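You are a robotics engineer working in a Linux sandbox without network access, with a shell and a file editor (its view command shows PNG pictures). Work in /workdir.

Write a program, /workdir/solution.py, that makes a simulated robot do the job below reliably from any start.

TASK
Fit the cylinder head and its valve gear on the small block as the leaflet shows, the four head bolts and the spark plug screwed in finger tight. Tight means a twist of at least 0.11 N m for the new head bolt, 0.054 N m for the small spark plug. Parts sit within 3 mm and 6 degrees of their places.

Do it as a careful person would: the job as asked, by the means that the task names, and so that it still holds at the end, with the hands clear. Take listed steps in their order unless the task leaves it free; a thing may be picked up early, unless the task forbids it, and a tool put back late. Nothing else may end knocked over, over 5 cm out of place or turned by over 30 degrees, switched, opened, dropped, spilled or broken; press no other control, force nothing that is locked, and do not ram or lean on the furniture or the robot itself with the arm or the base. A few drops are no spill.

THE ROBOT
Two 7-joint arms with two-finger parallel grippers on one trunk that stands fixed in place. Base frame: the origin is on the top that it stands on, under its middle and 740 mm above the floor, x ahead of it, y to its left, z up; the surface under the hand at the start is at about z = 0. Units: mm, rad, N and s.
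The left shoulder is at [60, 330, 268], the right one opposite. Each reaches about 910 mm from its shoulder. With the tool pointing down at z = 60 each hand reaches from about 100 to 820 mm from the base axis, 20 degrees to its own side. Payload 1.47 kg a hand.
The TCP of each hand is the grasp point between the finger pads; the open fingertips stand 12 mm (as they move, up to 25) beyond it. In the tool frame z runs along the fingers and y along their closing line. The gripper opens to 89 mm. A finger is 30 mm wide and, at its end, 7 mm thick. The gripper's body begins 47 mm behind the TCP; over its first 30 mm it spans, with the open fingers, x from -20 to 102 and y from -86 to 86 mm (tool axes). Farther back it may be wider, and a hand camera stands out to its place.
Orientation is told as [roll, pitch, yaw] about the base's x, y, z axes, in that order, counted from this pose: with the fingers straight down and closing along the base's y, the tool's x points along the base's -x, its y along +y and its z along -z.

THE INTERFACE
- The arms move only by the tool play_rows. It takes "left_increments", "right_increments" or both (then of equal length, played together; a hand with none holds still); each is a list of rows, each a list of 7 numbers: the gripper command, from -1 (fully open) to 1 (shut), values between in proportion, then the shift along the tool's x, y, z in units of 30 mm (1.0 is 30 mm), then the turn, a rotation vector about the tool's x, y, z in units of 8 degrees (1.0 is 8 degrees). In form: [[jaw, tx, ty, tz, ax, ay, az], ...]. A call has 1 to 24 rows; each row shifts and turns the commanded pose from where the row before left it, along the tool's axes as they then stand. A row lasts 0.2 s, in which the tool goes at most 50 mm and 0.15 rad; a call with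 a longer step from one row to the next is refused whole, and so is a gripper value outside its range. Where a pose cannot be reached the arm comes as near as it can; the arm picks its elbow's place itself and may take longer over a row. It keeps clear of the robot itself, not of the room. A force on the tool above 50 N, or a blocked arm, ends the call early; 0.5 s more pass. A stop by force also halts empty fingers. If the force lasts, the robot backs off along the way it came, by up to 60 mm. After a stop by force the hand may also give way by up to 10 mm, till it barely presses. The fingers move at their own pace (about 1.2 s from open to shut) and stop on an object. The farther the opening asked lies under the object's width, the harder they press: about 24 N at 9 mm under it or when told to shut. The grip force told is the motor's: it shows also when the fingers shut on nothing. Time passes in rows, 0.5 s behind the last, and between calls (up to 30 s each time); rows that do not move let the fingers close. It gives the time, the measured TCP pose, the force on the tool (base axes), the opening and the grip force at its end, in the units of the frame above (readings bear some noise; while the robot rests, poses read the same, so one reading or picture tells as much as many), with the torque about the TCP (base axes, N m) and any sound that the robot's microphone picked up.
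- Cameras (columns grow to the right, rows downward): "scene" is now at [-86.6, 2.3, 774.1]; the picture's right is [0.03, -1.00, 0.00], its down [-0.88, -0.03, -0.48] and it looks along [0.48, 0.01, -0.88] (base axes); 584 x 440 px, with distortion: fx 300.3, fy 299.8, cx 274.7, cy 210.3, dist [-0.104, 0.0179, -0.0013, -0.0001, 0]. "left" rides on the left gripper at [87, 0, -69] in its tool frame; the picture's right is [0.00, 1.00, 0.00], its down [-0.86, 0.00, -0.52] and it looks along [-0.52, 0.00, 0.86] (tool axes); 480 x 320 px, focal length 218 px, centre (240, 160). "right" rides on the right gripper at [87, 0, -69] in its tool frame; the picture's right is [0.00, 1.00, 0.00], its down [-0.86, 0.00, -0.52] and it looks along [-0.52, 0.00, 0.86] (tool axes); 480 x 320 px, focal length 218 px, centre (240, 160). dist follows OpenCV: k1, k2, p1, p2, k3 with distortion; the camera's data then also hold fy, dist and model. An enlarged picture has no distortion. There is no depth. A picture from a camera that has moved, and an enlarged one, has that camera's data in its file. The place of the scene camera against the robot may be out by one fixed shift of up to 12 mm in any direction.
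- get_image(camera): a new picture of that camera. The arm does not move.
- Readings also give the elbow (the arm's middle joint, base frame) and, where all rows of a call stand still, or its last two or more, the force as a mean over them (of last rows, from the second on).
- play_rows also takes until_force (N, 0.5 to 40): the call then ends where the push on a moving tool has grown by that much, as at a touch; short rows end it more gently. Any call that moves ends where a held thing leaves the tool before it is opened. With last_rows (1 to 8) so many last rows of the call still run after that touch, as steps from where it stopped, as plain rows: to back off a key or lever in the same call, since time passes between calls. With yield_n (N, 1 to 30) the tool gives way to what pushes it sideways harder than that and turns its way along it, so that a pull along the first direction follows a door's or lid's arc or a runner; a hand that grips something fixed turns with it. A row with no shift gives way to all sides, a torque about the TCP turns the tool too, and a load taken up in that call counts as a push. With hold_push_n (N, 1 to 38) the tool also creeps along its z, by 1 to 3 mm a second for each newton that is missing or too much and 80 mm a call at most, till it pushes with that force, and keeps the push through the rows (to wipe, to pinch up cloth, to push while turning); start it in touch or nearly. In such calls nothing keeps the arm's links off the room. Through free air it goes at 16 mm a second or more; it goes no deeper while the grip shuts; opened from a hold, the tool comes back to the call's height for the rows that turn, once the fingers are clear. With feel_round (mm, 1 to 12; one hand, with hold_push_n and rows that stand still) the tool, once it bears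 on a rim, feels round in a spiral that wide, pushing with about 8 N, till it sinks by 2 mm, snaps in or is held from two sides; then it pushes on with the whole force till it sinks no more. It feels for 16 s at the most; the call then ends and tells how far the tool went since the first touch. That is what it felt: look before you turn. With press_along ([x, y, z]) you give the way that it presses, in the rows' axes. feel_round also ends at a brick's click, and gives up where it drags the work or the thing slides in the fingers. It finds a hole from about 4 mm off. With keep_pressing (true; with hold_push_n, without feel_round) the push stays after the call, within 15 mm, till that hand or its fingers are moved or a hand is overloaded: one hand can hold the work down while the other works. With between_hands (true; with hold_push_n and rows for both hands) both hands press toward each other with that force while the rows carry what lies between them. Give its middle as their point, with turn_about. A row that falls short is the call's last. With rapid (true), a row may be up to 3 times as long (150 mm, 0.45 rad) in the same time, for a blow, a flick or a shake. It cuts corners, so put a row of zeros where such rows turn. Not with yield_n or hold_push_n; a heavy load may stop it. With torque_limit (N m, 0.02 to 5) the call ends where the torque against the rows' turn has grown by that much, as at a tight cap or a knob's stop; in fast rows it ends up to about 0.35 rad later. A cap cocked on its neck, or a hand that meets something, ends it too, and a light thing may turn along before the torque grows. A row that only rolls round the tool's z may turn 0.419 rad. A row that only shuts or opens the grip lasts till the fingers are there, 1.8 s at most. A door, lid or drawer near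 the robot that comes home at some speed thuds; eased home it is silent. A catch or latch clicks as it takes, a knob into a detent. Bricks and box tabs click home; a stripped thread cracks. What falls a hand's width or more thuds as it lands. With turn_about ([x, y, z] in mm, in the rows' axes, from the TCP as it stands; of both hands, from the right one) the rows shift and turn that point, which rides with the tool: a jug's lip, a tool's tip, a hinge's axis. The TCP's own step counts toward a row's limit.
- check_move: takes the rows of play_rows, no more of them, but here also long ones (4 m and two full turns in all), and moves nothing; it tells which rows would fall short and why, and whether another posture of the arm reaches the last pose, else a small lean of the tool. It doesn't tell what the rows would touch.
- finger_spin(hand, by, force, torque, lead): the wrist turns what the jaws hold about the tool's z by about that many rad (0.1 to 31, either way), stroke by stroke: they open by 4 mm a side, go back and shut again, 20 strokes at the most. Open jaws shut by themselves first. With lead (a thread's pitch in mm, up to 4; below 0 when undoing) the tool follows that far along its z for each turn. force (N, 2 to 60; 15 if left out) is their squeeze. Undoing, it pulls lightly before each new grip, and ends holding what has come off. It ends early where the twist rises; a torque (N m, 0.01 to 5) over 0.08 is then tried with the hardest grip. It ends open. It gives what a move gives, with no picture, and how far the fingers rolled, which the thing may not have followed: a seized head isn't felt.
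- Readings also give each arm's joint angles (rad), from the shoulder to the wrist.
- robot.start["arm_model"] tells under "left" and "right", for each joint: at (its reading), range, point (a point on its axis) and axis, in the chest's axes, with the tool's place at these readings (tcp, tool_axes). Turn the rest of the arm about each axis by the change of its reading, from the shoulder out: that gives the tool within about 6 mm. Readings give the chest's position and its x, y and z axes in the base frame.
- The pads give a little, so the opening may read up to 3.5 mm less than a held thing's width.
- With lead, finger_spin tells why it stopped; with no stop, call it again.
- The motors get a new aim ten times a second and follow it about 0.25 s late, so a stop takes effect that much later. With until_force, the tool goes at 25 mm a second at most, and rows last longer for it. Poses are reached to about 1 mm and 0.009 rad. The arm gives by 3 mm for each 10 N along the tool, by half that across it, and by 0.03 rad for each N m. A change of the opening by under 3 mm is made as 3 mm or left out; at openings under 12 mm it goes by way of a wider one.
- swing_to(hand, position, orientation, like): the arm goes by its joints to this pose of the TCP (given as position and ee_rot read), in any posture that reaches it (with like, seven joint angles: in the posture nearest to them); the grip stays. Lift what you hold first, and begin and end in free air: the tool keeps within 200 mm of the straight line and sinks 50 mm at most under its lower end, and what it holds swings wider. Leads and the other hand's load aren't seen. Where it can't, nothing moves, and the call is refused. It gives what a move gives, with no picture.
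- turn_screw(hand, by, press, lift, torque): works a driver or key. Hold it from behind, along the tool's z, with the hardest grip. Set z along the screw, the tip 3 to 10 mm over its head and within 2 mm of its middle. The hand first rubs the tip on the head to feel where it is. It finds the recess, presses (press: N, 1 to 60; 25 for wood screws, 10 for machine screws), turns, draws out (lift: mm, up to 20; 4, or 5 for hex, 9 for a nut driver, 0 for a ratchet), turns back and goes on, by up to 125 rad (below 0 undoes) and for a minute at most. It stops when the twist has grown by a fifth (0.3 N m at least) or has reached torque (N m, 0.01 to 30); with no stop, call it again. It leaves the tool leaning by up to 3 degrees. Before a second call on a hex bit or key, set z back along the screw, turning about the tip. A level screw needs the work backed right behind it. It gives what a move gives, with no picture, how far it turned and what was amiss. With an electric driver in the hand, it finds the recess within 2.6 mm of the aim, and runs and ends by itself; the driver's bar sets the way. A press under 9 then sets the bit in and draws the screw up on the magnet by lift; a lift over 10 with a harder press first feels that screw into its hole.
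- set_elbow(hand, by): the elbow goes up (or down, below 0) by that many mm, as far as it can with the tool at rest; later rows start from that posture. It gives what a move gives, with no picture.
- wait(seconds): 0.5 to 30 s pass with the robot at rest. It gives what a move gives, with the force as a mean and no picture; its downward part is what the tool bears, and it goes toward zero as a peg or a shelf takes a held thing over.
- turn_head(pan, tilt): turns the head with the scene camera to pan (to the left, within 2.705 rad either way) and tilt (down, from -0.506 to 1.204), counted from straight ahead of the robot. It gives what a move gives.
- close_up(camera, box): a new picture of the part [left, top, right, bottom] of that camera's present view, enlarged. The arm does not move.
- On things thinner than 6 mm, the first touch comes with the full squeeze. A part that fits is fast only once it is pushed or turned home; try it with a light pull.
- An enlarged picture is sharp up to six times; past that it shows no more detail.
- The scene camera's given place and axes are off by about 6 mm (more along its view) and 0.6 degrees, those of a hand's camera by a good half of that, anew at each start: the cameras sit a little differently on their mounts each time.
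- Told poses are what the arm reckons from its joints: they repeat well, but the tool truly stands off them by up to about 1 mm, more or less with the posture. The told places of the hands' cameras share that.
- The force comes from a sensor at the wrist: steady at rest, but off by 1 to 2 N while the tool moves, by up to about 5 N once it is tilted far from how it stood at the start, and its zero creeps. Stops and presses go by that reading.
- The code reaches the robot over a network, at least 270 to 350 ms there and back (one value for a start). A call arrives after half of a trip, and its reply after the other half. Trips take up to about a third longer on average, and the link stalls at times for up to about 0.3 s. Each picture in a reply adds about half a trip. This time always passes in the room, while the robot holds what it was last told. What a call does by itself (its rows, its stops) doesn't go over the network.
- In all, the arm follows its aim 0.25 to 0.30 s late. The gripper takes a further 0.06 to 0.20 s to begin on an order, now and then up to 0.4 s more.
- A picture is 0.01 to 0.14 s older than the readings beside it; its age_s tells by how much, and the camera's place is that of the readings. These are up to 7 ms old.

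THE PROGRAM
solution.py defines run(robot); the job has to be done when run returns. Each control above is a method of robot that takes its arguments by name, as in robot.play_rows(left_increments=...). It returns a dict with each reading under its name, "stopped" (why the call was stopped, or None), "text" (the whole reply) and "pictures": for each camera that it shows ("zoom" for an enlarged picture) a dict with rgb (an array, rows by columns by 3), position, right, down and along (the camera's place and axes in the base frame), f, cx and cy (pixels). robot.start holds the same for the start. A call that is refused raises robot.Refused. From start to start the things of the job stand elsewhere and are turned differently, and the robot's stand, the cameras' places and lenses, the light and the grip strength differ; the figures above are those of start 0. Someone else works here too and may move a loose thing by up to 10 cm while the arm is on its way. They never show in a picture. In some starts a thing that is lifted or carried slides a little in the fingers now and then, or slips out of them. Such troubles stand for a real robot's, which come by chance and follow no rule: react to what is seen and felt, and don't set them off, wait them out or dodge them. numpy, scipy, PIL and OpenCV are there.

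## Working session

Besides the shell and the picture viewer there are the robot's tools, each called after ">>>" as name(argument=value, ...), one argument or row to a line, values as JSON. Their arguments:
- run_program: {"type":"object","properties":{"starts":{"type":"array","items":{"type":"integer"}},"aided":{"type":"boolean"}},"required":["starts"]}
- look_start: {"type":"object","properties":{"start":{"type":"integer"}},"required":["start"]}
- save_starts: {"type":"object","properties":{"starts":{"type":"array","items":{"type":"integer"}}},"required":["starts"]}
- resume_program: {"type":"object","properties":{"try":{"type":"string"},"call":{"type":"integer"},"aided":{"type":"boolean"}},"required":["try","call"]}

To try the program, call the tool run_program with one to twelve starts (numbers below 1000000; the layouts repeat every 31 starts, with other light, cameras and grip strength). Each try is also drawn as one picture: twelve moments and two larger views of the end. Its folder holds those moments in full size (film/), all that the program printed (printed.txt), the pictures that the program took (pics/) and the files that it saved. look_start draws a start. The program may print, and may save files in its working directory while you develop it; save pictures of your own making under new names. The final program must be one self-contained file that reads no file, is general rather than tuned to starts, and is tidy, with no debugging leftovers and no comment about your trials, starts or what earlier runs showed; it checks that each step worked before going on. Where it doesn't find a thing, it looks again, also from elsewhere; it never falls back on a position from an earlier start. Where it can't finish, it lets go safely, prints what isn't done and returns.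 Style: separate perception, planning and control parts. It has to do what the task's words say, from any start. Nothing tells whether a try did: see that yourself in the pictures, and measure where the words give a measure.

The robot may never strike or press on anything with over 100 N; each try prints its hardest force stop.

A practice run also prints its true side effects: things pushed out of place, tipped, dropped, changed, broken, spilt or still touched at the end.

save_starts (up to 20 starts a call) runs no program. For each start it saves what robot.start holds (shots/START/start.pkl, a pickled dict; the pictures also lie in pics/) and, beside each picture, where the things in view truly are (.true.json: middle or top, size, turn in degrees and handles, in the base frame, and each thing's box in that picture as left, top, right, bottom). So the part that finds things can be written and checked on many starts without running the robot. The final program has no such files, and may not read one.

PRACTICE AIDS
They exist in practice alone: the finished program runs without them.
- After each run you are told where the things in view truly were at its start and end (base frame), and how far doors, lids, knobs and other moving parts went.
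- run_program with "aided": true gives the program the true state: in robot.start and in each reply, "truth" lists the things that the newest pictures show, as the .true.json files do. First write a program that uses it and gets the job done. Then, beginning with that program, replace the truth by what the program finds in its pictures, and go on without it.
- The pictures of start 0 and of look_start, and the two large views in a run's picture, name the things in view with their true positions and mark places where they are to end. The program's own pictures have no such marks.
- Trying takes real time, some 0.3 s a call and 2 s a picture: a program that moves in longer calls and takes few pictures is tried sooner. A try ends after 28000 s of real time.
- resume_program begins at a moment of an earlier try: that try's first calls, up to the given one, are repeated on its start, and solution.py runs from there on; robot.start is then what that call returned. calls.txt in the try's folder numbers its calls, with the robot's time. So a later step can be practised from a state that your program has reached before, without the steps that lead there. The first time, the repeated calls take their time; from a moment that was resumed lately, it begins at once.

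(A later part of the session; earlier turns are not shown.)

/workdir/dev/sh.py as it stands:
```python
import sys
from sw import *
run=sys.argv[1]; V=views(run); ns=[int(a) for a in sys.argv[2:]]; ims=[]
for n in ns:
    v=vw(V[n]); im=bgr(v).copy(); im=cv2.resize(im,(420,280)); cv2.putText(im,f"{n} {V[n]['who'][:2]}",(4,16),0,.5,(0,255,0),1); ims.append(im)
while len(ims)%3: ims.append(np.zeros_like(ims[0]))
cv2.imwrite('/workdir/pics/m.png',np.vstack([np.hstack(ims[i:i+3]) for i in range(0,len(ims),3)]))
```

>>> run_program(
  starts=[115,93,94,95,96,97,98,99,100,101,102,104],
)

```text
start 115: the program ran to its end; ended at 1666 s after 1116 calls; force stops 0; side effects: spare oil tipped; ch cam on the floor; spare oil was pushed out of place; picture: runs/036_start115/film.png
truly, at the start (base frame, mm): head dowel middle [234.0, -181.0, 12.0], turned -18.0 degrees; head gasket middle [351.0, 393.0, 15.0], turned -74.0 degrees; small cylinder head middle [206.0, 381.0, 23.0], turned 0.0 degrees; valve spring middle [310.0, 154.0, 11.0], turned -115.0 degrees; bucket tappet middle [398.0, 87.0, 8.0], turned 125.0 degrees; valve spring middle [105.0, -77.0, 11.0], turned -163.0 degrees; bucket tappet middle [462.0, -34.0, 8.0], turned 138.0 degrees; short camshaft middle [147.0, 210.0, 21.0], turned -58.0 degrees; camshaft cap middle [391.0, 505.0, 7.0], turned 82.0 degrees; camshaft cap middle [339.0, 293.0, 7.0], turned 96.0 degrees; head washer middle [322.0, 25.0, 16.0], turned -93.0 degrees; head washer middle [320.0, -17.0, 16.0], turned -93.0 degrees; head washer middle [317.0, -59.0, 16.0], turned -93.0 degrees; head washer middle [315.0, -101.0, 16.0], turned -93.0 degrees; new head bolt middle [396.0, 7.0, 49.0], turned -93.0 degrees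; new head bolt middle [394.0, -41.0, 49.0], turned -76.0 degrees
truly, at the end (base frame, mm): head dowel middle [270.0, 225.0, 80.0], turned 74.0 degrees; head dowel middle [200.0, 156.0, 80.0], turned -41.0 degrees; head gasket middle [235.0, 179.0, 81.0], turned -90.0 degrees; small cylinder head middle [235.0, 179.0, 105.0], turned -90.0 degrees; valve spring middle [235.0, 165.0, 105.0], turned 158.0 degrees; bucket tappet middle [236.0, 194.0, 110.0], turned -173.0 degrees; bucket tappet middle [235.0, 165.0, 110.0], turned -77.0 degrees; camshaft cap middle [391.0, 505.0, 7.0], turned 82.0 degrees; camshaft cap middle [339.0, 293.0, 7.0], turned 96.0 degrees; head washer middle [322.0, 25.0, 16.0], turned -93.0 degrees; head washer middle [320.0, -17.0, 16.0], turned -93.0 degrees; head washer middle [317.0, -59.0, 16.0], turned -93.0 degrees; head washer middle [315.0, -101.0, 16.0], turned -93.0 degrees; new head bolt middle [396.0, 7.0, 49.0], turned -93.0 degrees; new head bolt middle [394.0, -41.0, 49.0], turned -76.0 degrees; new head bolt middle [391.0, -89.0, 49.0], turned -59.0 degrees
Trying again: the dowel has moved.
Trying again: the fingers met something.
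Trying again: the head is not where it was.
Trying again: the camshaft is not where it was.
Trying again: the camshaft has moved.
Trying again: the camshaft is not where it was.
Stopped: no camshaft is in sight. Not done: fit a camshaft; fit a cap; fit a cap; fit a washer; fit a washer; fit a washer; fit a washer; fit a bolt; fit a bolt; fit a bolt; fit a bolt; fit a plug.

start 93: the program ran to its end; ended at 2199 s after 915 calls; force stops 0; side effects: none; picture: runs/036_start93/film.png
truly, at the start (base frame, mm): head gasket middle [379.0, 169.0, 15.0], turned -101.0 degrees; small cylinder head middle [203.0, 218.0, 23.0], turned -145.0 degrees; valve spring middle [478.0, -379.0, 11.0], turned -134.0 degrees; bucket tappet middle [297.0, -427.0, 8.0], turned 126.0 degrees; valve spring middle [234.0, -126.0, 11.0], turned -9.0 degrees; bucket tappet middle [353.0, -342.0, 8.0], turned -39.0 degrees; short camshaft middle [312.0, 454.0, 17.0], turned 2.0 degrees; camshaft cap middle [494.0, 225.0, 7.0], turned -9.0 degrees; camshaft cap middle [411.0, 307.0, 7.0], turned -21.0 degrees; head washer middle [325.0, -164.0, 16.0], turned -69.0 degrees; head washer middle [340.0, -203.0, 16.0], turned -69.0 degrees; head washer middle [355.0, -242.0, 16.0], turned -69.0 degrees; head washer middle [369.0, -281.0, 16.0], turned -69.0 degrees; new head bolt middle [488.0, -184.0, 49.0], turned -86.0 degrees; new head bolt middle [491.0, -232.0, 49.0], turned -69.0 degrees; new head bolt middle [494.0, -280.0, 49.0], turned -52.0 degrees
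truly, at the end (base frame, mm): head dowel middle [300.0, -44.0, 80.0], turned -56.0 degrees; head gasket middle [335.0, -20.0, 81.0], turned -90.0 degrees; small cylinder head middle [336.0, -21.0, 105.0], turned -90.0 degrees; valve spring middle [336.0, -35.0, 105.0], turned 20.0 degrees; bucket tappet middle [336.0, -34.0, 110.0], turned -133.0 degrees; bucket tappet middle [336.0, -7.0, 110.0], turned 45.0 degrees; short camshaft middle [335.0, -18.0, 128.0], turned -90.0 degrees; camshaft cap middle [336.0, -59.0, 135.0], turned -90.0 degrees; camshaft cap middle [336.0, 17.0, 135.0], turned -90.0 degrees; head washer middle [315.0, 17.0, 143.0], turned 99.0 degrees; head washer middle [355.0, -58.0, 143.0], turned 0.0 degrees; head washer middle [315.0, -58.0, 143.0], turned 6.0 degrees; head washer middle [355.0, 18.0, 143.0], turned 120.0 degrees; new head bolt middle [355.0, -58.0, 114.0], turned -110.0 degrees; new head bolt middle [315.0, 18.0, 114.0], turned -44.0 degrees; new head bolt middle [315.0, -58.0, 114.0], turned 15.0 degrees
Trying again: the dowel is not where it was.
Trying again: the dowel has moved.

start 94: the program ran to its end; ended at 2162 s after 938 calls; force stops 0; side effects: none; picture: runs/036_start94/film.png
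truly, at the start (base frame, mm): head dowel middle [360.0, -341.0, 12.0], turned 115.0 degrees; head dowel middle [368.0, -456.0, 12.0], turned -173.0 degrees; head gasket middle [326.0, 199.0, 15.0], turned -79.0 degrees; small cylinder head middle [166.0, 111.0, 23.0], turned -112.0 degrees; valve spring middle [81.0, -217.0, 11.0], turned 144.0 degrees; bucket tappet middle [132.0, -46.0, 8.0], turned 179.0 degrees; valve spring middle [416.0, 115.0, 11.0], turned 63.0 degrees; bucket tappet middle [436.0, -94.0, 8.0], turned -25.0 degrees; short camshaft middle [204.0, 395.0, 17.0], turned 32.0 degrees; camshaft cap middle [445.0, 260.0, 7.0], turned 51.0 degrees; camshaft cap middle [481.0, 344.0, 7.0], turned 42.0 degrees; head washer middle [425.0, -182.0, 16.0], turned -90.0 degrees; head washer middle [425.0, -224.0, 16.0], turned -90.0 degrees; head washer middle [425.0, -266.0, 16.0], turned -90.0 degrees; head washer middle [425.0, -308.0, 16.0], turned -90.0 degrees; new head bolt middle [488.0, -203.0, 49.0], turned -87.0 degrees
truly, at the end (base frame, mm): head dowel middle [300.0, -44.0, 80.0], turned -146.0 degrees; head gasket middle [335.0, -20.0, 81.0], turned -90.0 degrees; small cylinder head middle [336.0, -20.0, 105.0], turned -90.0 degrees; bucket tappet middle [336.0, -6.0, 110.0], turned -164.0 degrees; valve spring middle [336.0, -6.0, 105.0], turned 25.0 degrees; bucket tappet middle [336.0, -34.0, 110.0], turned 126.0 degrees; short camshaft middle [336.0, -17.0, 127.0], turned -90.0 degrees; camshaft cap middle [335.0, -58.0, 135.0], turned -90.0 degrees; camshaft cap middle [335.0, 18.0, 135.0], turned -90.0 degrees; head washer middle [355.0, 18.0, 143.0], turned 33.0 degrees; head washer middle [315.0, -58.0, 143.0], turned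 90.0 degrees; head washer middle [315.0, 18.0, 143.0], turned 179.0 degrees; head washer middle [355.0, -58.0, 143.0], turned 133.0 degrees; new head bolt middle [315.0, 18.0, 114.0], turned -46.0 degrees; new head bolt middle [315.0, -58.0, 114.0], turned -46.0 degrees; new head bolt middle [355.0, -58.0, 114.0], turned 13.0 degrees

start 95: the program ran to its end; ended at 2123 s after 903 calls; force stops 0; side effects: none; picture: runs/036_start95/film.png
truly, at the start (base frame, mm): head dowel middle [428.0, 192.0, 12.0], turned -41.0 degrees; head dowel middle [379.0, -101.0, 12.0], turned 125.0 degrees; head gasket middle [411.0, 388.0, 15.0], turned -72.0 degrees; small cylinder head middle [226.0, 356.0, 23.0], turned -20.0 degrees; valve spring middle [606.0, -74.0, 11.0], turned 20.0 degrees; bucket tappet middle [216.0, 151.0, 8.0], turned 69.0 degrees; valve spring middle [191.0, -48.0, 11.0], turned -168.0 degrees; bucket tappet middle [406.0, -170.0, 8.0], turned 49.0 degrees; camshaft cap middle [465.0, 642.0, 7.0], turned -37.0 degrees; camshaft cap middle [552.0, 491.0, 7.0], turned 44.0 degrees; head washer middle [421.0, 109.0, 16.0], turned -102.0 degrees; head washer middle [412.0, 68.0, 16.0], turned -102.0 degrees; head washer middle [403.0, 27.0, 16.0], turned -102.0 degrees; head washer middle [394.0, -14.0, 16.0], turned -102.0 degrees; new head bolt middle [486.0, 37.0, 49.0], turned -90.0 degrees; new head bolt middle [486.0, -11.0, 49.0], turned -73.0 degrees
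truly, at the end (base frame, mm): head dowel middle [300.0, 156.0, 80.0], turned -79.0 degrees; head gasket middle [336.0, 180.0, 81.0], turned -90.0 degrees; small cylinder head middle [335.0, 181.0, 105.0], turned -90.0 degrees; bucket tappet middle [336.0, 167.0, 110.0], turned 164.0 degrees; bucket tappet middle [336.0, 195.0, 110.0], turned 15.0 degrees; short camshaft middle [335.0, 184.0, 127.0], turned -90.0 degrees; camshaft cap middle [336.0, 219.0, 135.0], turned -90.0 degrees; camshaft cap middle [335.0, 143.0, 135.0], turned -90.0 degrees; head washer middle [355.0, 142.0, 143.0], turned -91.0 degrees; head washer middle [315.0, 218.0, 143.0], turned -105.0 degrees; head washer middle [314.0, 142.0, 143.0], turned 1.0 degrees; new head bolt middle [315.0, 218.0, 114.0], turned -48.0 degrees; new head bolt middle [355.0, 218.0, 114.0], turned -45.0 degrees; new head bolt middle [315.0, 142.0, 114.0], turned -103.0 degrees; new head bolt middle [355.0, 142.0, 114.0], turned -51.0 degrees; small spark plug middle [308.0, 181.0, 127.0], turned -56.0 degrees
Trying again: the camshaft slipped out of the fingers.

start 96: the program ran to its end; ended at 2039 s after 847 calls; force stops 0; side effects: none; picture: runs/036_start96/film.png
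truly, at the start (base frame, mm): head dowel middle [467.0, -6.0, 12.0], turned 152.0 degrees; head dowel middle [356.0, -309.0, 12.0], turned 169.0 degrees; head gasket middle [394.0, 242.0, 15.0], turned -108.0 degrees; small cylinder head middle [172.0, -38.0, 23.0], turned 6.0 degrees; valve spring middle [198.0, 79.0, 11.0], turned -143.0 degrees; bucket tappet middle [317.0, -146.0, 8.0], turned 89.0 degrees; valve spring middle [441.0, 86.0, 11.0], turned 122.0 degrees; bucket tappet middle [349.0, -274.0, 8.0], turned -98.0 degrees; short camshaft middle [231.0, 465.0, 17.0], turned -79.0 degrees; camshaft cap middle [530.0, 394.0, 7.0], turned -74.0 degrees; camshaft cap middle [269.0, 300.0, 7.0], turned -107.0 degrees; head washer middle [414.0, -138.0, 16.0], turned -92.0 degrees; head washer middle [412.0, -180.0, 16.0], turned -92.0 degrees; head washer middle [411.0, -222.0, 16.0], turned -92.0 degrees; head washer middle [410.0, -264.0, 16.0], turned -92.0 degrees; new head bolt middle [499.0, -84.0, 49.0], turned -92.0 degrees
truly, at the end (base frame, mm): head dowel middle [370.0, 75.0, 80.0], turned -146.0 degrees; head dowel middle [300.0, 6.0, 80.0], turned -146.0 degrees; head gasket middle [336.0, 31.0, 81.0], turned -90.0 degrees; small cylinder head middle [336.0, 31.0, 105.0], turned -90.0 degrees; bucket tappet middle [336.0, 17.0, 110.0], turned 149.0 degrees; valve spring middle [336.0, 17.0, 105.0], turned -176.0 degrees; bucket tappet middle [336.0, 45.0, 110.0], turned -19.0 degrees; short camshaft middle [336.0, 33.0, 128.0], turned -90.0 degrees; camshaft cap middle [335.0, 68.0, 135.0], turned 90.0 degrees; camshaft cap middle [336.0, -8.0, 135.0], turned 90.0 degrees; head washer middle [314.0, -8.0, 143.0], turned 1.0 degrees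; head washer middle [355.0, 68.0, 143.0], turned -62.0 degrees; new head bolt middle [355.0, -8.0, 114.0], turned 13.0 degrees; new head bolt middle [315.0, -8.0, 114.0], turned 15.0 degrees; new head bolt middle [355.0, 68.0, 114.0], turned -105.0 degrees; new head bolt middle [315.0, 68.0, 114.0], turned 14.0 degrees

start 97: the program ran to its end; ended at 2213 s after 1017 calls; force stops 0; side effects: none; picture: runs/036_start97/film.png
truly, at the start (base frame, mm): head dowel middle [294.0, 92.0, 12.0], turned -120.0 degrees; head gasket middle [395.0, 138.0, 15.0], turned -93.0 degrees; small cylinder head middle [195.0, 92.0, 23.0], turned -95.0 degrees; valve spring middle [389.0, -8.0, 11.0], turned 43.0 degrees; bucket tappet middle [260.0, -471.0, 8.0], turned -28.0 degrees; valve spring middle [430.0, -14.0, 11.0], turned -111.0 degrees; bucket tappet middle [377.0, -456.0, 8.0], turned 45.0 degrees; short camshaft middle [100.0, 184.0, 17.0], turned 168.0 degrees; camshaft cap middle [481.0, 303.0, 7.0], turned -138.0 degrees; camshaft cap middle [432.0, 249.0, 7.0], turned 84.0 degrees; head washer middle [308.0, -220.0, 16.0], turned -93.0 degrees; head washer middle [305.0, -262.0, 16.0], turned -93.0 degrees; head washer middle [303.0, -304.0, 16.0], turned -93.0 degrees; head washer middle [300.0, -346.0, 16.0], turned -93.0 degrees; new head bolt middle [450.0, -223.0, 49.0], turned -90.0 degrees; new head bolt middle [450.0, -271.0, 49.0], turned -73.0 degrees
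truly, at the end (base frame, mm): head dowel middle [250.0, -94.0, 80.0], turned -134.0 degrees; head gasket middle [285.0, -70.0, 81.0], turned -90.0 degrees; small cylinder head middle [285.0, -70.0, 105.0], turned -90.0 degrees; valve spring middle [285.0, -85.0, 105.0], turned -66.0 degrees; bucket tappet middle [285.0, -57.0, 110.0], turned 94.0 degrees; valve spring middle [285.0, -57.0, 105.0], turned -115.0 degrees; bucket tappet middle [285.0, -85.0, 110.0], turned 150.0 degrees; short camshaft middle [286.0, -67.0, 128.0], turned -90.0 degrees; camshaft cap middle [286.0, -108.0, 135.0], turned -90.0 degrees; camshaft cap middle [285.0, -32.0, 135.0], turned 90.0 degrees; head washer middle [305.0, -32.0, 143.0], turned -54.0 degrees; head washer middle [265.0, -108.0, 143.0], turned -1.0 degrees; head washer middle [305.0, -108.0, 143.0], turned -179.0 degrees; new head bolt middle [265.0, -108.0, 114.0], turned -46.0 degrees; new head bolt middle [305.0, -108.0, 114.0], turned -50.0 degrees; new head bolt middle [265.0, -32.0, 114.0], turned 13.0 degrees
Trying again: the camshaft slipped out of the fingers.

start 98: the program ran to its end; ended at 2240 s after 934 calls; force stops 0; side effects: none; picture: runs/036_start98/film.png
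truly, at the start (base frame, mm): head dowel middle [38.0, 211.0, 12.0], turned -158.0 degrees; head dowel middle [192.0, -191.0, 12.0], turned 87.0 degrees; head gasket middle [362.0, 432.0, 15.0], turned -95.0 degrees; small cylinder head middle [105.0, 523.0, 23.0], turned -89.0 degrees; valve spring middle [316.0, 252.0, 11.0], turned -70.0 degrees; bucket tappet middle [385.0, 194.0, 8.0], turned -164.0 degrees; valve spring middle [308.0, 192.0, 11.0], turned 84.0 degrees; bucket tappet middle [214.0, 104.0, 8.0], turned -177.0 degrees; camshaft cap middle [335.0, 673.0, 7.0], turned -97.0 degrees; camshaft cap middle [457.0, 539.0, 7.0], turned -68.0 degrees; head washer middle [299.0, 59.0, 16.0], turned -83.0 degrees; head washer middle [304.0, 17.0, 16.0], turned -83.0 degrees; head washer middle [309.0, -24.0, 16.0], turned -83.0 degrees; head washer middle [314.0, -66.0, 16.0], turned -83.0 degrees; new head bolt middle [385.0, 86.0, 49.0], turned -88.0 degrees; new head bolt middle [387.0, 38.0, 49.0], turned -71.0 degrees
truly, at the end (base frame, mm): head dowel middle [200.0, 206.0, 80.0], turned -152.0 degrees; head gasket middle [235.0, 230.0, 81.0], turned -90.0 degrees; small cylinder head middle [236.0, 230.0, 105.0], turned -90.0 degrees; valve spring middle [236.0, 244.0, 105.0], turned -144.0 degrees; bucket tappet middle [236.0, 216.0, 110.0], turned 60.0 degrees; valve spring middle [236.0, 216.0, 105.0], turned -9.0 degrees; bucket tappet middle [236.0, 244.0, 110.0], turned -176.0 degrees; short camshaft middle [236.0, 233.0, 127.0], turned -90.0 degrees; camshaft cap middle [236.0, 268.0, 135.0], turned 90.0 degrees; camshaft cap middle [235.0, 192.0, 135.0], turned 90.0 degrees; head washer middle [215.0, 268.0, 143.0], turned 13.0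 degrees; new head bolt middle [215.0, 192.0, 114.0], turned -106.0 degrees; new head bolt middle [255.0, 268.0, 114.0], turned -45.0 degrees; new head bolt middle [255.0, 192.0, 114.0], turned -108.0 degrees; new head bolt middle [215.0, 268.0, 114.0], turned 12.0 degrees; small spark plug middle [209.0, 230.0, 127.0], turned -148.0 degrees
Trying again: the dowel slipped out of the fingers.
Trying again: the plug does not go in.

start 99: the program ran to its end; ended at 1862 s after 816 calls; force stops 0; side effects: none; picture: runs/036_start99/film.png
truly, at the start (base frame, mm): head dowel middle [392.0, 115.0, 12.0], turned 169.0 degrees; head dowel middle [163.0, 118.0, 12.0], turned 160.0 degrees; head gasket middle [377.0, 334.0, 15.0], turned -93.0 degrees; small cylinder head middle [198.0, 362.0, 23.0], turned -2.0 degrees; valve spring middle [325.0, -198.0, 11.0], turned -87.0 degrees; bucket tappet middle [202.0, 113.0, 8.0], turned 86.0 degrees; valve spring middle [261.0, 274.0, 11.0], turned -149.0 degrees; bucket tappet middle [427.0, 40.0, 8.0], turned 135.0 degrees; short camshaft middle [342.0, 473.0, 26.0], turned -110.0 degrees; camshaft cap middle [281.0, 637.0, 7.0], turned 134.0 degrees; head washer middle [374.0, -2.0, 16.0], turned -92.0 degrees; head washer middle [372.0, -44.0, 16.0], turned -92.0 degrees; head washer middle [370.0, -86.0, 16.0], turned -92.0 degrees; head washer middle [368.0, -127.0, 16.0], turned -92.0 degrees; new head bolt middle [440.0, -64.0, 49.0], turned -88.0 degrees; new head bolt middle [442.0, -112.0, 49.0], turned -71.0 degrees
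truly, at the end (base frame, mm): head dowel middle [320.0, 175.0, 80.0], turned 141.0 degrees; head dowel middle [250.0, 106.0, 80.0], turned 161.0 degrees; head gasket middle [285.0, 130.0, 81.0], turned -90.0 degrees; small cylinder head middle [285.0, 129.0, 105.0], turned -90.0 degrees; bucket tappet middle [286.0, 115.0, 110.0], turned -6.0 degrees; bucket tappet middle [285.0, 143.0, 110.0], turned 180.0 degrees; short camshaft middle [286.0, 132.0, 127.0], turned -90.0 degrees; camshaft cap middle [285.0, 92.0, 135.0], turned -90.0 degrees; camshaft cap middle [285.0, 168.0, 135.0], turned -90.0 degrees; head washer middle [305.0, 169.0, 143.0], turned -60.0 degrees; head washer middle [264.0, 92.0, 143.0], turned 71.0 degrees; head washer middle [265.0, 168.0, 143.0], turned -47.0 degrees; new head bolt middle [265.0, 92.0, 114.0], turned -107.0 degrees; new head bolt middle [305.0, 168.0, 114.0], turned -106.0 degrees; new head bolt middle [265.0, 168.0, 114.0], turned -48.0 degrees; new head bolt middle [305.0, 92.0, 114.0], turned -45.0 degrees

start 100: the program ran to its end; ended at 1908 s after 802 calls; force stops 0; side effects: none; picture: runs/036_start100/film.png
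truly, at the start (base frame, mm): head dowel middle [268.0, -168.0, 12.0], turned 53.0 degrees; head dowel middle [256.0, 307.0, 20.0], turned 56.0 degrees; head gasket middle [409.0, 406.0, 15.0], turned -94.0 degrees; small cylinder head middle [402.0, 601.0, 23.0], turned -43.0 degrees; valve spring middle [179.0, 349.0, 11.0], turned 152.0 degrees; bucket tappet middle [186.0, 265.0, 8.0], turned -173.0 degrees; valve spring middle [138.0, 240.0, 11.0], turned 95.0 degrees; bucket tappet middle [424.0, 237.0, 8.0], turned -127.0 degrees; short camshaft middle [272.0, 582.0, 26.0], turned -89.0 degrees; camshaft cap middle [91.0, 579.0, 7.0], turned -68.0 degrees; head washer middle [355.0, 94.0, 16.0], turned -81.0 degrees; head washer middle [362.0, 52.0, 16.0], turned -81.0 degrees; head washer middle [368.0, 11.0, 16.0], turned -81.0 degrees; head washer middle [375.0, -30.0, 16.0], turned -81.0 degrees; new head bolt middle [447.0, 59.0, 49.0], turned -93.0 degrees; new head bolt middle [445.0, 11.0, 49.0], turned -76.0 degrees
truly, at the end (base frame, mm): head dowel middle [250.0, 206.0, 80.0], turned 116.0 degrees; head gasket middle [285.0, 229.0, 81.0], turned -90.0 degrees; small cylinder head middle [285.0, 230.0, 105.0], turned -90.0 degrees; bucket tappet middle [285.0, 215.0, 110.0], turned 41.0 degrees; bucket tappet middle [285.0, 244.0, 110.0], turned -131.0 degrees; short camshaft middle [286.0, 232.0, 128.0], turned -90.0 degrees; camshaft cap middle [285.0, 191.0, 135.0], turned -90.0 degrees; camshaft cap middle [285.0, 268.0, 135.0], turned 90.0 degrees; head washer middle [305.0, 268.0, 143.0], turned -61.0 degrees; head washer middle [265.0, 192.0, 143.0], turned -1.0 degrees; head washer middle [266.0, 268.0, 143.0], turned 149.0 degrees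; new head bolt middle [265.0, 268.0, 114.0], turned -49.0 degrees; new head bolt middle [305.0, 268.0, 114.0], turned -48.0 degrees; new head bolt middle [265.0, 192.0, 114.0], turned -105.0 degrees; new head bolt middle [305.0, 192.0, 114.0], turned -49.0 degrees; small spark plug middle [258.0, 230.0, 127.0], turned -61.0 degrees

start 101: the program ran to its end; ended at 2007 s after 842 calls; force stops 0; side effects: none; picture: runs/036_start101/film.png
truly, at the start (base frame, mm): head dowel middle [432.0, -110.0, 12.0], turned -54.0 degrees; head dowel middle [202.0, 38.0, 12.0], turned 35.0 degrees; head gasket middle [402.0, 173.0, 15.0], turned -72.0 degrees; small cylinder head middle [142.0, 175.0, 23.0], turned 153.0 degrees; valve spring middle [188.0, -236.0, 11.0], turned 82.0 degrees; bucket tappet middle [359.0, -194.0, 8.0], turned 7.0 degrees; valve spring middle [484.0, -10.0, 11.0], turned 37.0 degrees; bucket tappet middle [63.0, -204.0, 8.0], turned 85.0 degrees; short camshaft middle [475.0, 305.0, 17.0], turned -177.0 degrees; camshaft cap middle [301.0, 464.0, 7.0], turned -38.0 degrees; camshaft cap middle [406.0, 422.0, 7.0], turned 113.0 degrees; head washer middle [424.0, -190.0, 16.0], turned -96.0 degrees; head washer middle [420.0, -232.0, 16.0], turned -96.0 degrees; head washer middle [416.0, -273.0, 16.0], turned -96.0 degrees; head washer middle [412.0, -315.0, 16.0], turned -96.0 degrees; new head bolt middle [490.0, -207.0, 49.0], turned -90.0 degrees
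truly, at the end (base frame, mm): head dowel middle [300.0, -44.0, 80.0], turned -79.0 degrees; head gasket middle [335.0, -20.0, 81.0], turned -90.0 degrees; small cylinder head middle [336.0, -20.0, 105.0], turned -90.0 degrees; bucket tappet middle [336.0, -6.0, 110.0], turned 69.0 degrees; valve spring middle [336.0, -6.0, 105.0], turned 31.0 degrees; bucket tappet middle [336.0, -34.0, 110.0], turned -64.0 degrees; short camshaft middle [336.0, -17.0, 128.0], turned -90.0 degrees; camshaft cap middle [336.0, 18.0, 135.0], turned -90.0 degrees; camshaft cap middle [336.0, -58.0, 135.0], turned 90.0 degrees; head washer middle [315.0, -58.0, 143.0], turned 68.0 degrees; head washer middle [355.0, 17.0, 143.0], turned 33.0 degrees; head washer middle [354.0, -58.0, 143.0], turned 107.0 degrees; head washer middle [315.0, 18.0, 143.0], turned 175.0 degrees; new head bolt middle [315.0, 18.0, 114.0], turned -44.0 degrees; new head bolt middle [355.0, 18.0, 114.0], turned -42.0 degrees; new head bolt middle [355.0, -58.0, 114.0], turned -44.0 degrees
Trying again: the tappet has moved.
Trying again: the tappet is not where it was.

start 102: the program ran to its end; ended at 3555 s after 1412 calls; force stops 0; side effects: none; picture: runs/036_start102/film.png
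truly, at the start (base frame, mm): head dowel middle [319.0, -95.0, 12.0], turned 97.0 degrees; head gasket middle [376.0, 336.0, 15.0], turned -107.0 degrees; small cylinder head middle [213.0, 274.0, 23.0], turned -160.0 degrees; valve spring middle [161.0, 53.0, 11.0], turned 152.0 degrees; bucket tappet middle [414.0, 109.0, 8.0], turned -75.0 degrees; valve spring middle [207.0, -61.0, 11.0], turned -76.0 degrees; bucket tappet middle [244.0, -309.0, 8.0], turned -146.0 degrees; short camshaft middle [395.0, 200.0, 21.0], turned -152.0 degrees; camshaft cap middle [401.0, 513.0, 7.0], turned -66.0 degrees; camshaft cap middle [193.0, 391.0, 7.0], turned 44.0 degrees; head washer middle [364.0, -32.0, 16.0], turned -89.0 degrees; head washer middle [364.0, -74.0, 16.0], turned -89.0 degrees; head washer middle [365.0, -116.0, 16.0], turned -89.0 degrees; head washer middle [365.0, -158.0, 16.0], turned -89.0 degrees; new head bolt middle [445.0, 34.0, 49.0], turned -89.0 degrees; new head bolt middle [446.0, -14.0, 49.0], turned -72.0 degrees
truly, at the end (base frame, mm): head dowel middle [320.0, 175.0, 80.0], turned 101.0 degrees; head dowel middle [250.0, 106.0, 80.0], turned -124.0 degrees; head gasket middle [285.0, 130.0, 81.0], turned -90.0 degrees; small cylinder head middle [285.0, 129.0, 105.0], turned -90.0 degrees; bucket tappet middle [286.0, 115.0, 110.0], turned -90.0 degrees; bucket tappet middle [285.0, 143.0, 110.0], turned -46.0 degrees; short camshaft middle [285.0, 132.0, 127.0], turned -90.0 degrees; camshaft cap middle [285.0, 167.0, 135.0], turned 90.0 degrees; camshaft cap middle [285.0, 91.0, 135.0], turned -90.0 degrees; head washer middle [265.0, 168.0, 143.0], turned -116.0 degrees; head washer middle [305.0, 92.0, 143.0], turned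 -12.0 degrees; head washer middle [266.0, 92.0, 143.0], turned -23.0 degrees; head washer middle [305.0, 168.0, 143.0], turned -59.0 degrees; new head bolt middle [265.0, 168.0, 114.0], turned -44.0 degrees; new head bolt middle [305.0, 168.0, 114.0], turned -106.0 degrees; new head bolt middle [305.0, 92.0, 114.0], turned -111.0 degrees
Trying again: the tappet slipped out of the fingers.
Trying again: the tappet is not where it was.
Trying again: the tappet is not where it was.
Trying again: no way to take the tappet.
Trying again: the camshaft slipped out of the fingers.
Trying again: the washer slipped out of the fingers.

start 104: the program ran to its end; ended at 1924 s after 807 calls; force stops 0; side effects: none; picture: runs/036_start104/film.png
truly, at the start (base frame, mm): head dowel middle [456.0, -22.0, 12.0], turned 47.0 degrees; head dowel middle [279.0, -420.0, 12.0], turned -176.0 degrees; head gasket middle [416.0, 89.0, 15.0], turned -121.0 degrees; small cylinder head middle [153.0, -70.0, 23.0], turned 126.0 degrees; valve spring middle [90.0, -215.0, 11.0], turned -104.0 degrees; bucket tappet middle [571.0, -422.0, 8.0], turned -65.0 degrees; valve spring middle [415.0, -109.0, 11.0], turned -102.0 degrees; bucket tappet middle [553.0, -376.0, 8.0], turned -43.0 degrees; short camshaft middle [128.0, 147.0, 17.0], turned -44.0 degrees; camshaft cap middle [458.0, 329.0, 7.0], turned 133.0 degrees; camshaft cap middle [588.0, 296.0, 7.0], turned 25.0 degrees; head washer middle [425.0, -282.0, 16.0], turned -90.0 degrees; head washer middle [425.0, -324.0, 16.0], turned -90.0 degrees; head washer middle [425.0, -366.0, 16.0], turned -90.0 degrees; head washer middle [425.0, -408.0, 16.0], turned -90.0 degrees; new head bolt middle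 [495.0, -283.0, 49.0], turned -91.0 degrees
truly, at the end (base frame, mm): head dowel middle [370.0, -75.0, 80.0], turned 60.0 degrees; head dowel middle [300.0, -144.0, 80.0], turned -121.0 degrees; head gasket middle [335.0, -120.0, 81.0], turned -90.0 degrees; small cylinder head middle [335.0, -120.0, 105.0], turned -90.0 degrees; bucket tappet middle [335.0, -106.0, 110.0], turned 53.0 degrees; valve spring middle [335.0, -106.0, 105.0], turned 177.0 degrees; bucket tappet middle [335.0, -134.0, 110.0], turned 44.0 degrees; short camshaft middle [335.0, -117.0, 127.0], turned -90.0 degrees; camshaft cap middle [335.0, -82.0, 135.0], turned 90.0 degrees; camshaft cap middle [335.0, -158.0, 135.0], turned 89.0 degrees; head washer middle [315.0, -159.0, 143.0], turned -139.0 degrees; head washer middle [355.0, -158.0, 143.0], turned 44.0 degrees; head washer middle [315.0, -82.0, 143.0], turned 104.0 degrees; head washer middle [355.0, -82.0, 143.0], turned 0.0 degrees; new head bolt middle [315.0, -158.0, 114.0], turned -42.0 degrees; new head bolt middle [355.0, -158.0, 114.0], turned -105.0 degrees
```

```bash
cd /workdir; grep -vE "check_move" runs/036_start115/log.txt | cut -c1-230 | tail -70
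```

```text
 240   354  370 SETBACK the fingers met something
 256   375  397 SEEK head [205. 381.  23.] True [array([208., 351.,  23.])]
 256   375  397 SETBACK the head is not where it was
 266   403  418   studied #102 True [208.1 350.8  23. ] tilt0
 266   403  418   examined #102 head [208.1 350.8  23. ]
 268   403  424 way head left lean-35 hold0 tw-8 open42 g[ 6.  0. 51.] crowd0 seat tilt35
 271   415  426   confirmed #103 [208.1 350.8  23. ]
 274   420  429   gripped #104 head [208.1 350.8  23. ] w30.8 F[-0.4  1.6 -0.5]
 276   422  431   lifted #105 head [208.5 350.3  53.3] w30.8 F[-0.1  1.3 -6.4]
 278   428  435   entry #106 head [235.2 179.2 133.3] w30.8 F[-1.4 -1.  -6.1]
 281   431  437   entry #108 head [235.1 179.9 132.7] w30.8 F[-1.3 -1.2 -6.1]
 283   436  449   lowered left=-0.3 aside[ 0.3 -0.4]
 289   443  460   placed #110 head off[0.4 0.5 0. ] roll0.0 ok
 296   467  480   examined #111 spring [104.8 -76.5  11. ]
 298   467  485 way spring right lean0 hold0 tw10 open29 g[  0. -10.  42.] crowd0 seat tilt0
 301   474  487   confirmed #112 [104.8 -76.5  11. ]
 304   479  488   gripped #113 spring [104.9 -76.6  11. ] w15.6 F[-0.8 -0.8  0.5]
 306   481  489   lifted #114 spring [104.5 -76.7  40.7] w15.6 F[-1.  -0.5 -0.1]
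 308   486  492   entry #115 spring [234.4 193.6 141.8] w15.6 F[-0.7 -0.2  0.5]
 312   494  500   lowered left=-0.6 aside[-0.2  0.5]
 318   500  513   placed #117 spring off[-0.4 -0.3  0. ] roll0.0 ok
 325   522  533   examined #118 spring [309.6 153.6  11. ]
 327   522  544 way spring left lean-12 hold0 tw35 open29 g[ 0.  0. 44.] crowd5 seat tilt12
 330   531  545   confirmed #119 [309.6 153.6  11. ]
 339   542  549   gripped #120 spring [309.5 153.6  11. ] w15.6 F[-0.2  0.6 -0.3]
 341   544  550   lifted #121 spring [309.6 153.4  41.3] w15.6 F[ 0.   0.7 -0.5]
 344   552  555   entry #122 spring [235.3 165.  142.1] w15.6 F[-0.3 -0.1 -0.3]
 347   558  560   lowered left=-0.0 aside[-0.2 -0. ]
 353   563  563   placed #124 spring off[-0.   0.2  0. ] roll0.0 ok
 357   573  573   examined #125 tappet [398.   87.2   8.2]
 359   573  580 way tappet left lean0 hold0 tw-114 open34 g[-4. -2. 33.] crowd9 seat tilt0
 362   580  582   confirmed #126 [398.   87.2   8.2]
 366   586  584   gripped #127 tappet [398.1  87.1   8.3] w21.8 F[0.1 0.3 0.2]
 368   589  586   lifted #128 tappet [397.7  87.3  37.2] w21.8 F[-0.2  0.  -0.6]
 370   594  588   entry #129 tappet [235.5 193.6 142.6] w21.8 F[-0.2  0.2 -0.1]
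 372   599  593    play_rows l ['until_force'] at[236. 188. 147.] STOP=stopped in row 14 (left hand): the force on the tool changed by as much as was asked; the commanded pose now lies on the row's line, as far along as the tool g
 373   602  609   lowered left=8.3 aside[ 0.5 -0.4]
 377   609  630   lowered left=0.6 aside[ 0.5 -0.5]
 384   615  641   placed #132 tappet off[0.5 0.1 0. ] roll0.0 ok
 388   626  662   examined #133 tappet [461.9 -34.3   8.2]
 390   626  676 way tappet left lean0 hold0 tw-17 open34 g[ 5. -9. 33.] crowd24 seat tilt0
 393   635  677   confirmed #134 [461.9 -34.3   8.2]
 399   644  680   gripped #135 tappet [462.1 -34.1   8.2] w21.4 F[-0.3 -0.1  0.2]
 401   646  682   lifted #136 tappet [461.7 -33.2  37.8] w21.4 F[-0.2  0.1 -0.4]
 404   653  687   entry #137 tappet [236.4 165.4 143.2] w21.4 F[-0.1  0.2 -0.2]
 407   662  703   lowered left=0.4 aside[0.5 0.3]
 414   667  717   placed #140 tappet off[0.7 0.4 0. ] roll0.0 ok
 549   778  843 SURVEY missing []
 569   841  893   examined #236 camshaft [147.8 209.9  21.3] roll-0.4
 571   841  913 way camshaft left lean0 hold3 tw-2 open31 g[  3. -10.  15.] crowd9 SPOT[520.   600.    20.68]
 574   863  917   confirmed #237 [147.8 209.9  21.3]
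 578   870  919   gripped #238 camshaft [147.6 209.8  21.2] w21.4 F[-0.1 -1.4  0.6]
 580   872  921   lifted #239 camshaft [147.5 210.6  50.7] w21.4 F[-0.6 -1.6 -3.1]
 583   882  927   entry #240 camshaft [520.  600.1  43.4] w21.4 F[-0.6 -0.7 -2.5]
 585   887  929   lowered left=-2.1 aside[-0.4  0.4]
 603   907  955 SEEK camshaft [520. 600.  21.] True [array([524., 649.,  16.])]
 603   907  955 SETBACK the camshaft is not where it was
 613   936  966   studied #252 True [523.9 649.2  16.5] tilt7
 627   958  985   examined #259 camshaft [523.9 649.2  16.5] roll77.5
 629   958  993 way camshaft left lean45 hold1 tw34 open18 g[-52.  21.  33.] crowd0 seat tilt33
 632   973  995 SETBACK the camshaft has moved
 642   990 1015   studied #263 False [523.9 649.2  16.5] tilt78
 654  1005 1063 SEEK camshaft [524. 649.  16.] False []
 654  1005 1063 SETBACK the camshaft is not where it was
 728  1087 1117 SURVEY missing [('camshaft', 1)]
 875  1264 1271 SURVEY missing [('camshaft', 1)]
 958  1404 1396 SURVEY missing [('camshaft', 1)]
1105  1582 1561 SURVEY missing [('camshaft', 1)]
1114  1626 1625 DEFEAT no camshaft is in sight
1116  1666 1633 END ['fit a camshaft', 'fit a cap', 'fit a cap', 'fit a washer', 'fit a washer', 'fit a washer', 'fit a washer', 'fit a bolt', 'fit a bolt', 'fit a bolt', 'fit a bolt', 'fit a plug']
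```

View /workdir/runs/036_start115/film.png

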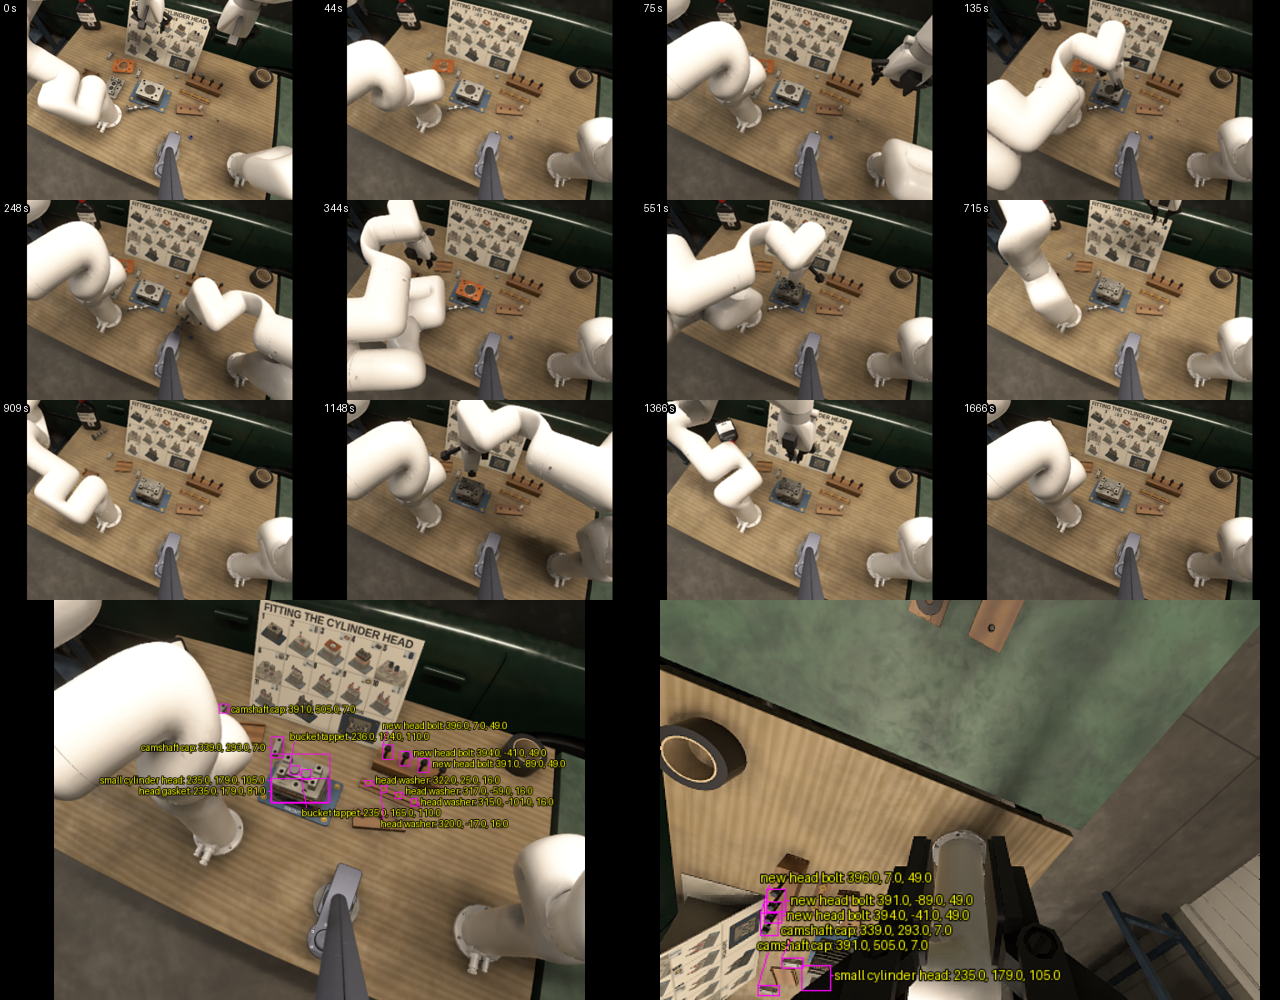

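```bash
cd /workdir/dev; python3 sh.py 036_start115 240 241 242 246 250 251 252 255 259 260 261 263; sed -n 1,114p ../src/d2_routes.py; grep -n "" ../runs/036_start115/calls.txt | sed -n '583,660p' | cut -c1-150
```

```text
# ----------------------------------------------------------------------------------------------
# Planning: routes and viewpoints
# ----------------------------------------------------------------------------------------------

def bulk(width, held):
    """Points all over the hand and what it holds, also where that may sink to, in the tool's frame."""
    points = hand_points(round(width))
    if held is None:
        return points
    load = np.vstack([held.pose(solid.surface(12)) for solid in held.kind.solids])
    return np.vstack([points, load, load + 10 * Z])


def depth_in_rack(part):
    return max(0.0, part.kind.stand - part.corners[:, 2].min()) if part.on_stand else 0.0


def free_height(scene, tool, points, margin):
    """The lowest height, from the tool's own up, at which these points of it have room."""
    for rise in range(0, 320, 10):
        if scene.clearance(tool(points) + rise * Z) > margin:
            break
    return tool.p[2] + rise


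def sweep(side, start, twist, goal):
    """Poses from start to goal in even steps round the shoulder and clear of it, which never wind the wrist up."""
    def polar(tool, turn):
        azimuth = bearing(tool.p - SHOULDER[side])
        lean = rotation(Z, -azimuth) @ Pose.tool(tool.p, tool.yaw).turn_to(tool)
        return np.array([azimuth, turn, apart(tool.p, SHOULDER[side]), tool.p[2], *lean])

    first, last = polar(start, twist), polar(goal, wrist_twist(side, goal))
    change = last - first
    length = np.linalg.norm([np.radians(change[0]) * max(first[2], last[2]), change[2], change[3]])
    count = int(np.ceil(max(1, length / 38, (abs(change[0] + change[1]) + np.linalg.norm(change[4:])) / 8)))
    poses = []
    for azimuth, turn, radius, z, *lean in first + np.linspace(0, 1, count + 1)[:, None] * change:
        upright = Pose.tool(SHOULDER[side] + max(radius, 165) * heading(azimuth) + z * Z, azimuth + turn + 180)
        poses.append(upright.turned(rotation(Z, azimuth) @ lean, 1))
    return poses


def with_pauses(start, path):
    """The path with a pause at each sharp corner, which the arm would else cut."""
    legs = unit(np.diff([tool.p for tool in [start] + path], axis=0))
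    sharp = (legs[:-1] * legs[1:]).sum(1) < 0.6
    return [tool for tool, pause in zip(path, [*sharp, False]) for _ in range(3 if pause else 1)]


def route(scene, side, start, twist, goal, points):
    """Poses that lead from start to goal over all that stands between, and no higher than needed."""
    poses = sweep(side, start, twist, goal)
    floor = min(105, 40 + apart(start.p, goal.p) / 2)
    raised = [tool.shifted(max(0, floor - tool(points)[:, 2].min()) * Z) for tool in poses]
    needed = [free_height(scene, tool, points, 14) for tool in raised]
    needed = ndimage.maximum_filter1d(np.where(needed > np.array([tool.p[2] for tool in poses]) + 1, needed, 0), 3)
    heights = np.maximum(needed, [tool.p[2] for tool in poses])
    heights = np.minimum(np.maximum.accumulate(heights), np.maximum.accumulate(heights[::-1])[::-1])
    path = [Pose((*tool.p[:2], z), tool.R) for tool, z in zip(poses, heights)] + [goal]
    return with_pauses(start, [tool for before, tool in zip([start] + path, path)
                               if np.linalg.norm(tool.p - before.p) + np.linalg.norm(before.turn_to(tool)) > 0.3])


def routes_of(scene, way, start, twist, step, seat):
    """The poses that lead from start to a way's pick, and those that lead from start by there to its end."""
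    above = way.pick.shifted((30 + depth_in_rack(way.part)) * Z)
    there = route(scene, way.side, start, twist, above, bulk(way.opening, None))
    if isinstance(way, Drag):
        return [there + [way.pick, way.pick.shifted(way.by), way.pick]]
    laden, place = bulk(way.hold.width, Part(way.part.kind, way.grasp.inverse())), way.place(step, seat)
    onward = route(scene, way.side, above, wrist_twist(way.side, above), place.shifted((step.entry + 4) * Z), laden)
    return [there + [way.pick], there + onward + [place]]


def viewpoint(target, yaw, height, lean):
    """The upright tool whose camera looks at a target from this height, so many degrees off the vertical."""
    axes = Pose.tool((0, 0, 0), yaw)
    return axes.shifted(target + height * Z + axes(X) * height * np.tan(np.radians(lean)) - axes(HAND_CAMERA.p))


def viewpoints(scene, side, target, yaw, width, height=170, lean=12):
    """Poses in reach and in the clear that show a target, those most like the wish first."""
    options = []
    for turn, rise, slant in product((0, -30, 30, -70, 70, -110, 110, -150, 150, 180), (0, 35, 70, 120), (0, 10, 20)):
        tool = viewpoint(target, yaw + turn, height + rise, lean + slant * np.sign(28 - lean))
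        options.append((abs(turn) / 2 + rise / 8 + slant + strain(side, tool) / 2, tool))
    screens = [part for part in scene.parts if part.distance(target) > 3]
    for cost, tool in sorted(options, key=lambda option: option[0]):
        if np.isfinite(cost) and scene.clearance(tool(hand_points(round(width)))) > 14:
            if not any(part.hides(target[None] + 2 * Z, tool(HAND_CAMERA.p))[0] for part in screens):
                yield tool


def park_pose(side):
    azimuth = 65 * SIDE_SIGN[side]
    return Pose.tool(SHOULDER[side] + 330 * heading(azimuth) + 400 * Z, azimuth + 180)


def survey_poses(side, again):
    """A sweep high over the arm's half of the bench; when it has to look again, from other places."""
    xs, ys, yaw = ((170, 310, 450, 560), (600, 330, 60), 180) if again else ((220, 400, 580), (480, 150), 180)
    places = [(x, y * SIDE_SIGN[side], 370) for index, y in enumerate(ys) for x in xs[::(-1) ** index]]
    return [tool for tool in (Pose.tool(place, yaw) for place in places) if np.isfinite(strain(side, tool))]


def calibration_viewpoints(scene, side):
    """The choices for views of the deck from two heights at each of three turns of the wrist."""
    deck = scene.block.pose(DECK * Z)
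    wishes = ((-90, 170, 17), (-90, 270, 30), (0, 170, 30), (0, 270, 12), (90, 270, 30), (90, 170, 17))
    return [viewpoints(scene, side, deck, plain_yaw(side, deck) + twist, FULL_OPENING, height, lean)
            for twist, height, lean in wishes]
583:583 882.2 s close_up
584:584 884.1 s play_rows
585:585 886.7 s play_rows
586:586 888.4 s play_rows
587:587 889.9 s play_rows
588:588 891.6 s play_rows
589:589 892.0 s check_move
590:590 896.6 s play_rows
591:591 897.0 s close_up
592:592 897.7 s check_move
593:593 902.0 s play_rows
594:594 902.4 s close_up
595:595 902.8 s close_up
596:596 903.4 s close_up
597:597 903.8 s close_up
598:598 904.4 s check_move
599:599 907.4 s play_rows
600:600 907.8 s close_up
601:601 908.3 s close_up
602:602 908.8 s close_up
603:603 909.3 s close_up
604:604 925.6 s play_rows
605:605 926.0 s check_move
606:606 927.7 s play_rows
607:607 928.0 s close_up
608:608 928.5 s check_move
609:609 931.0 s play_rows
610:610 931.3 s close_up
611:611 931.9 s check_move
612:612 935.7 s play_rows
613:613 936.1 s close_up
614:614 939.7 s close_up
615:615 940.2 s check_move
616:616 945.9 s play_rows
617:617 948.0 s play_rows
618:618 948.3 s close_up
619:619 948.8 s close_up
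620:620 949.4 s check_move
621:621 952.5 s play_rows
622:622 952.9 s close_up
623:623 953.4 s close_up
624:624 953.9 s check_move
625:625 957.8 s play_rows
626:626 958.1 s close_up
627:627 958.6 s close_up
628:628 967.9 s check_move
629:629 968.2 s check_move
630:630 969.3 s play_rows
631:631 972.8 s play_rows
632:632 973.1 s close_up
633:633 978.6 s play_rows
634:634 979.0 s check_move
635:635 981.8 s play_rows
636:636 982.1 s close_up
637:637 982.6 s check_move
638:638 985.1 s play_rows
639:639 985.5 s close_up
640:640 986.0 s check_move
641:641 989.9 s play_rows
642:642 990.2 s close_up
643:643 994.3 s check_move
644:644 999.5 s play_rows
645:645 999.9 s close_up
646:646 1000.4 s close_up
647:647 1000.9 s close_up
648:648 1001.4 s close_up
649:649 1001.9 s check_move
650:650 1005.0 s play_rows
651:651 1005.3 s close_up
652:652 1005.8 s close_up
653:653 1006.3 s close_up
654:654 1006.8 s close_up
655:655 1024.5 s check_move
656:656 1027.6 s play_rows
657:657 1028.0 s close_up
658:658 1028.5 s close_up
659:659 1029.0 s close_up
660:660 1029.4 s close_up
```

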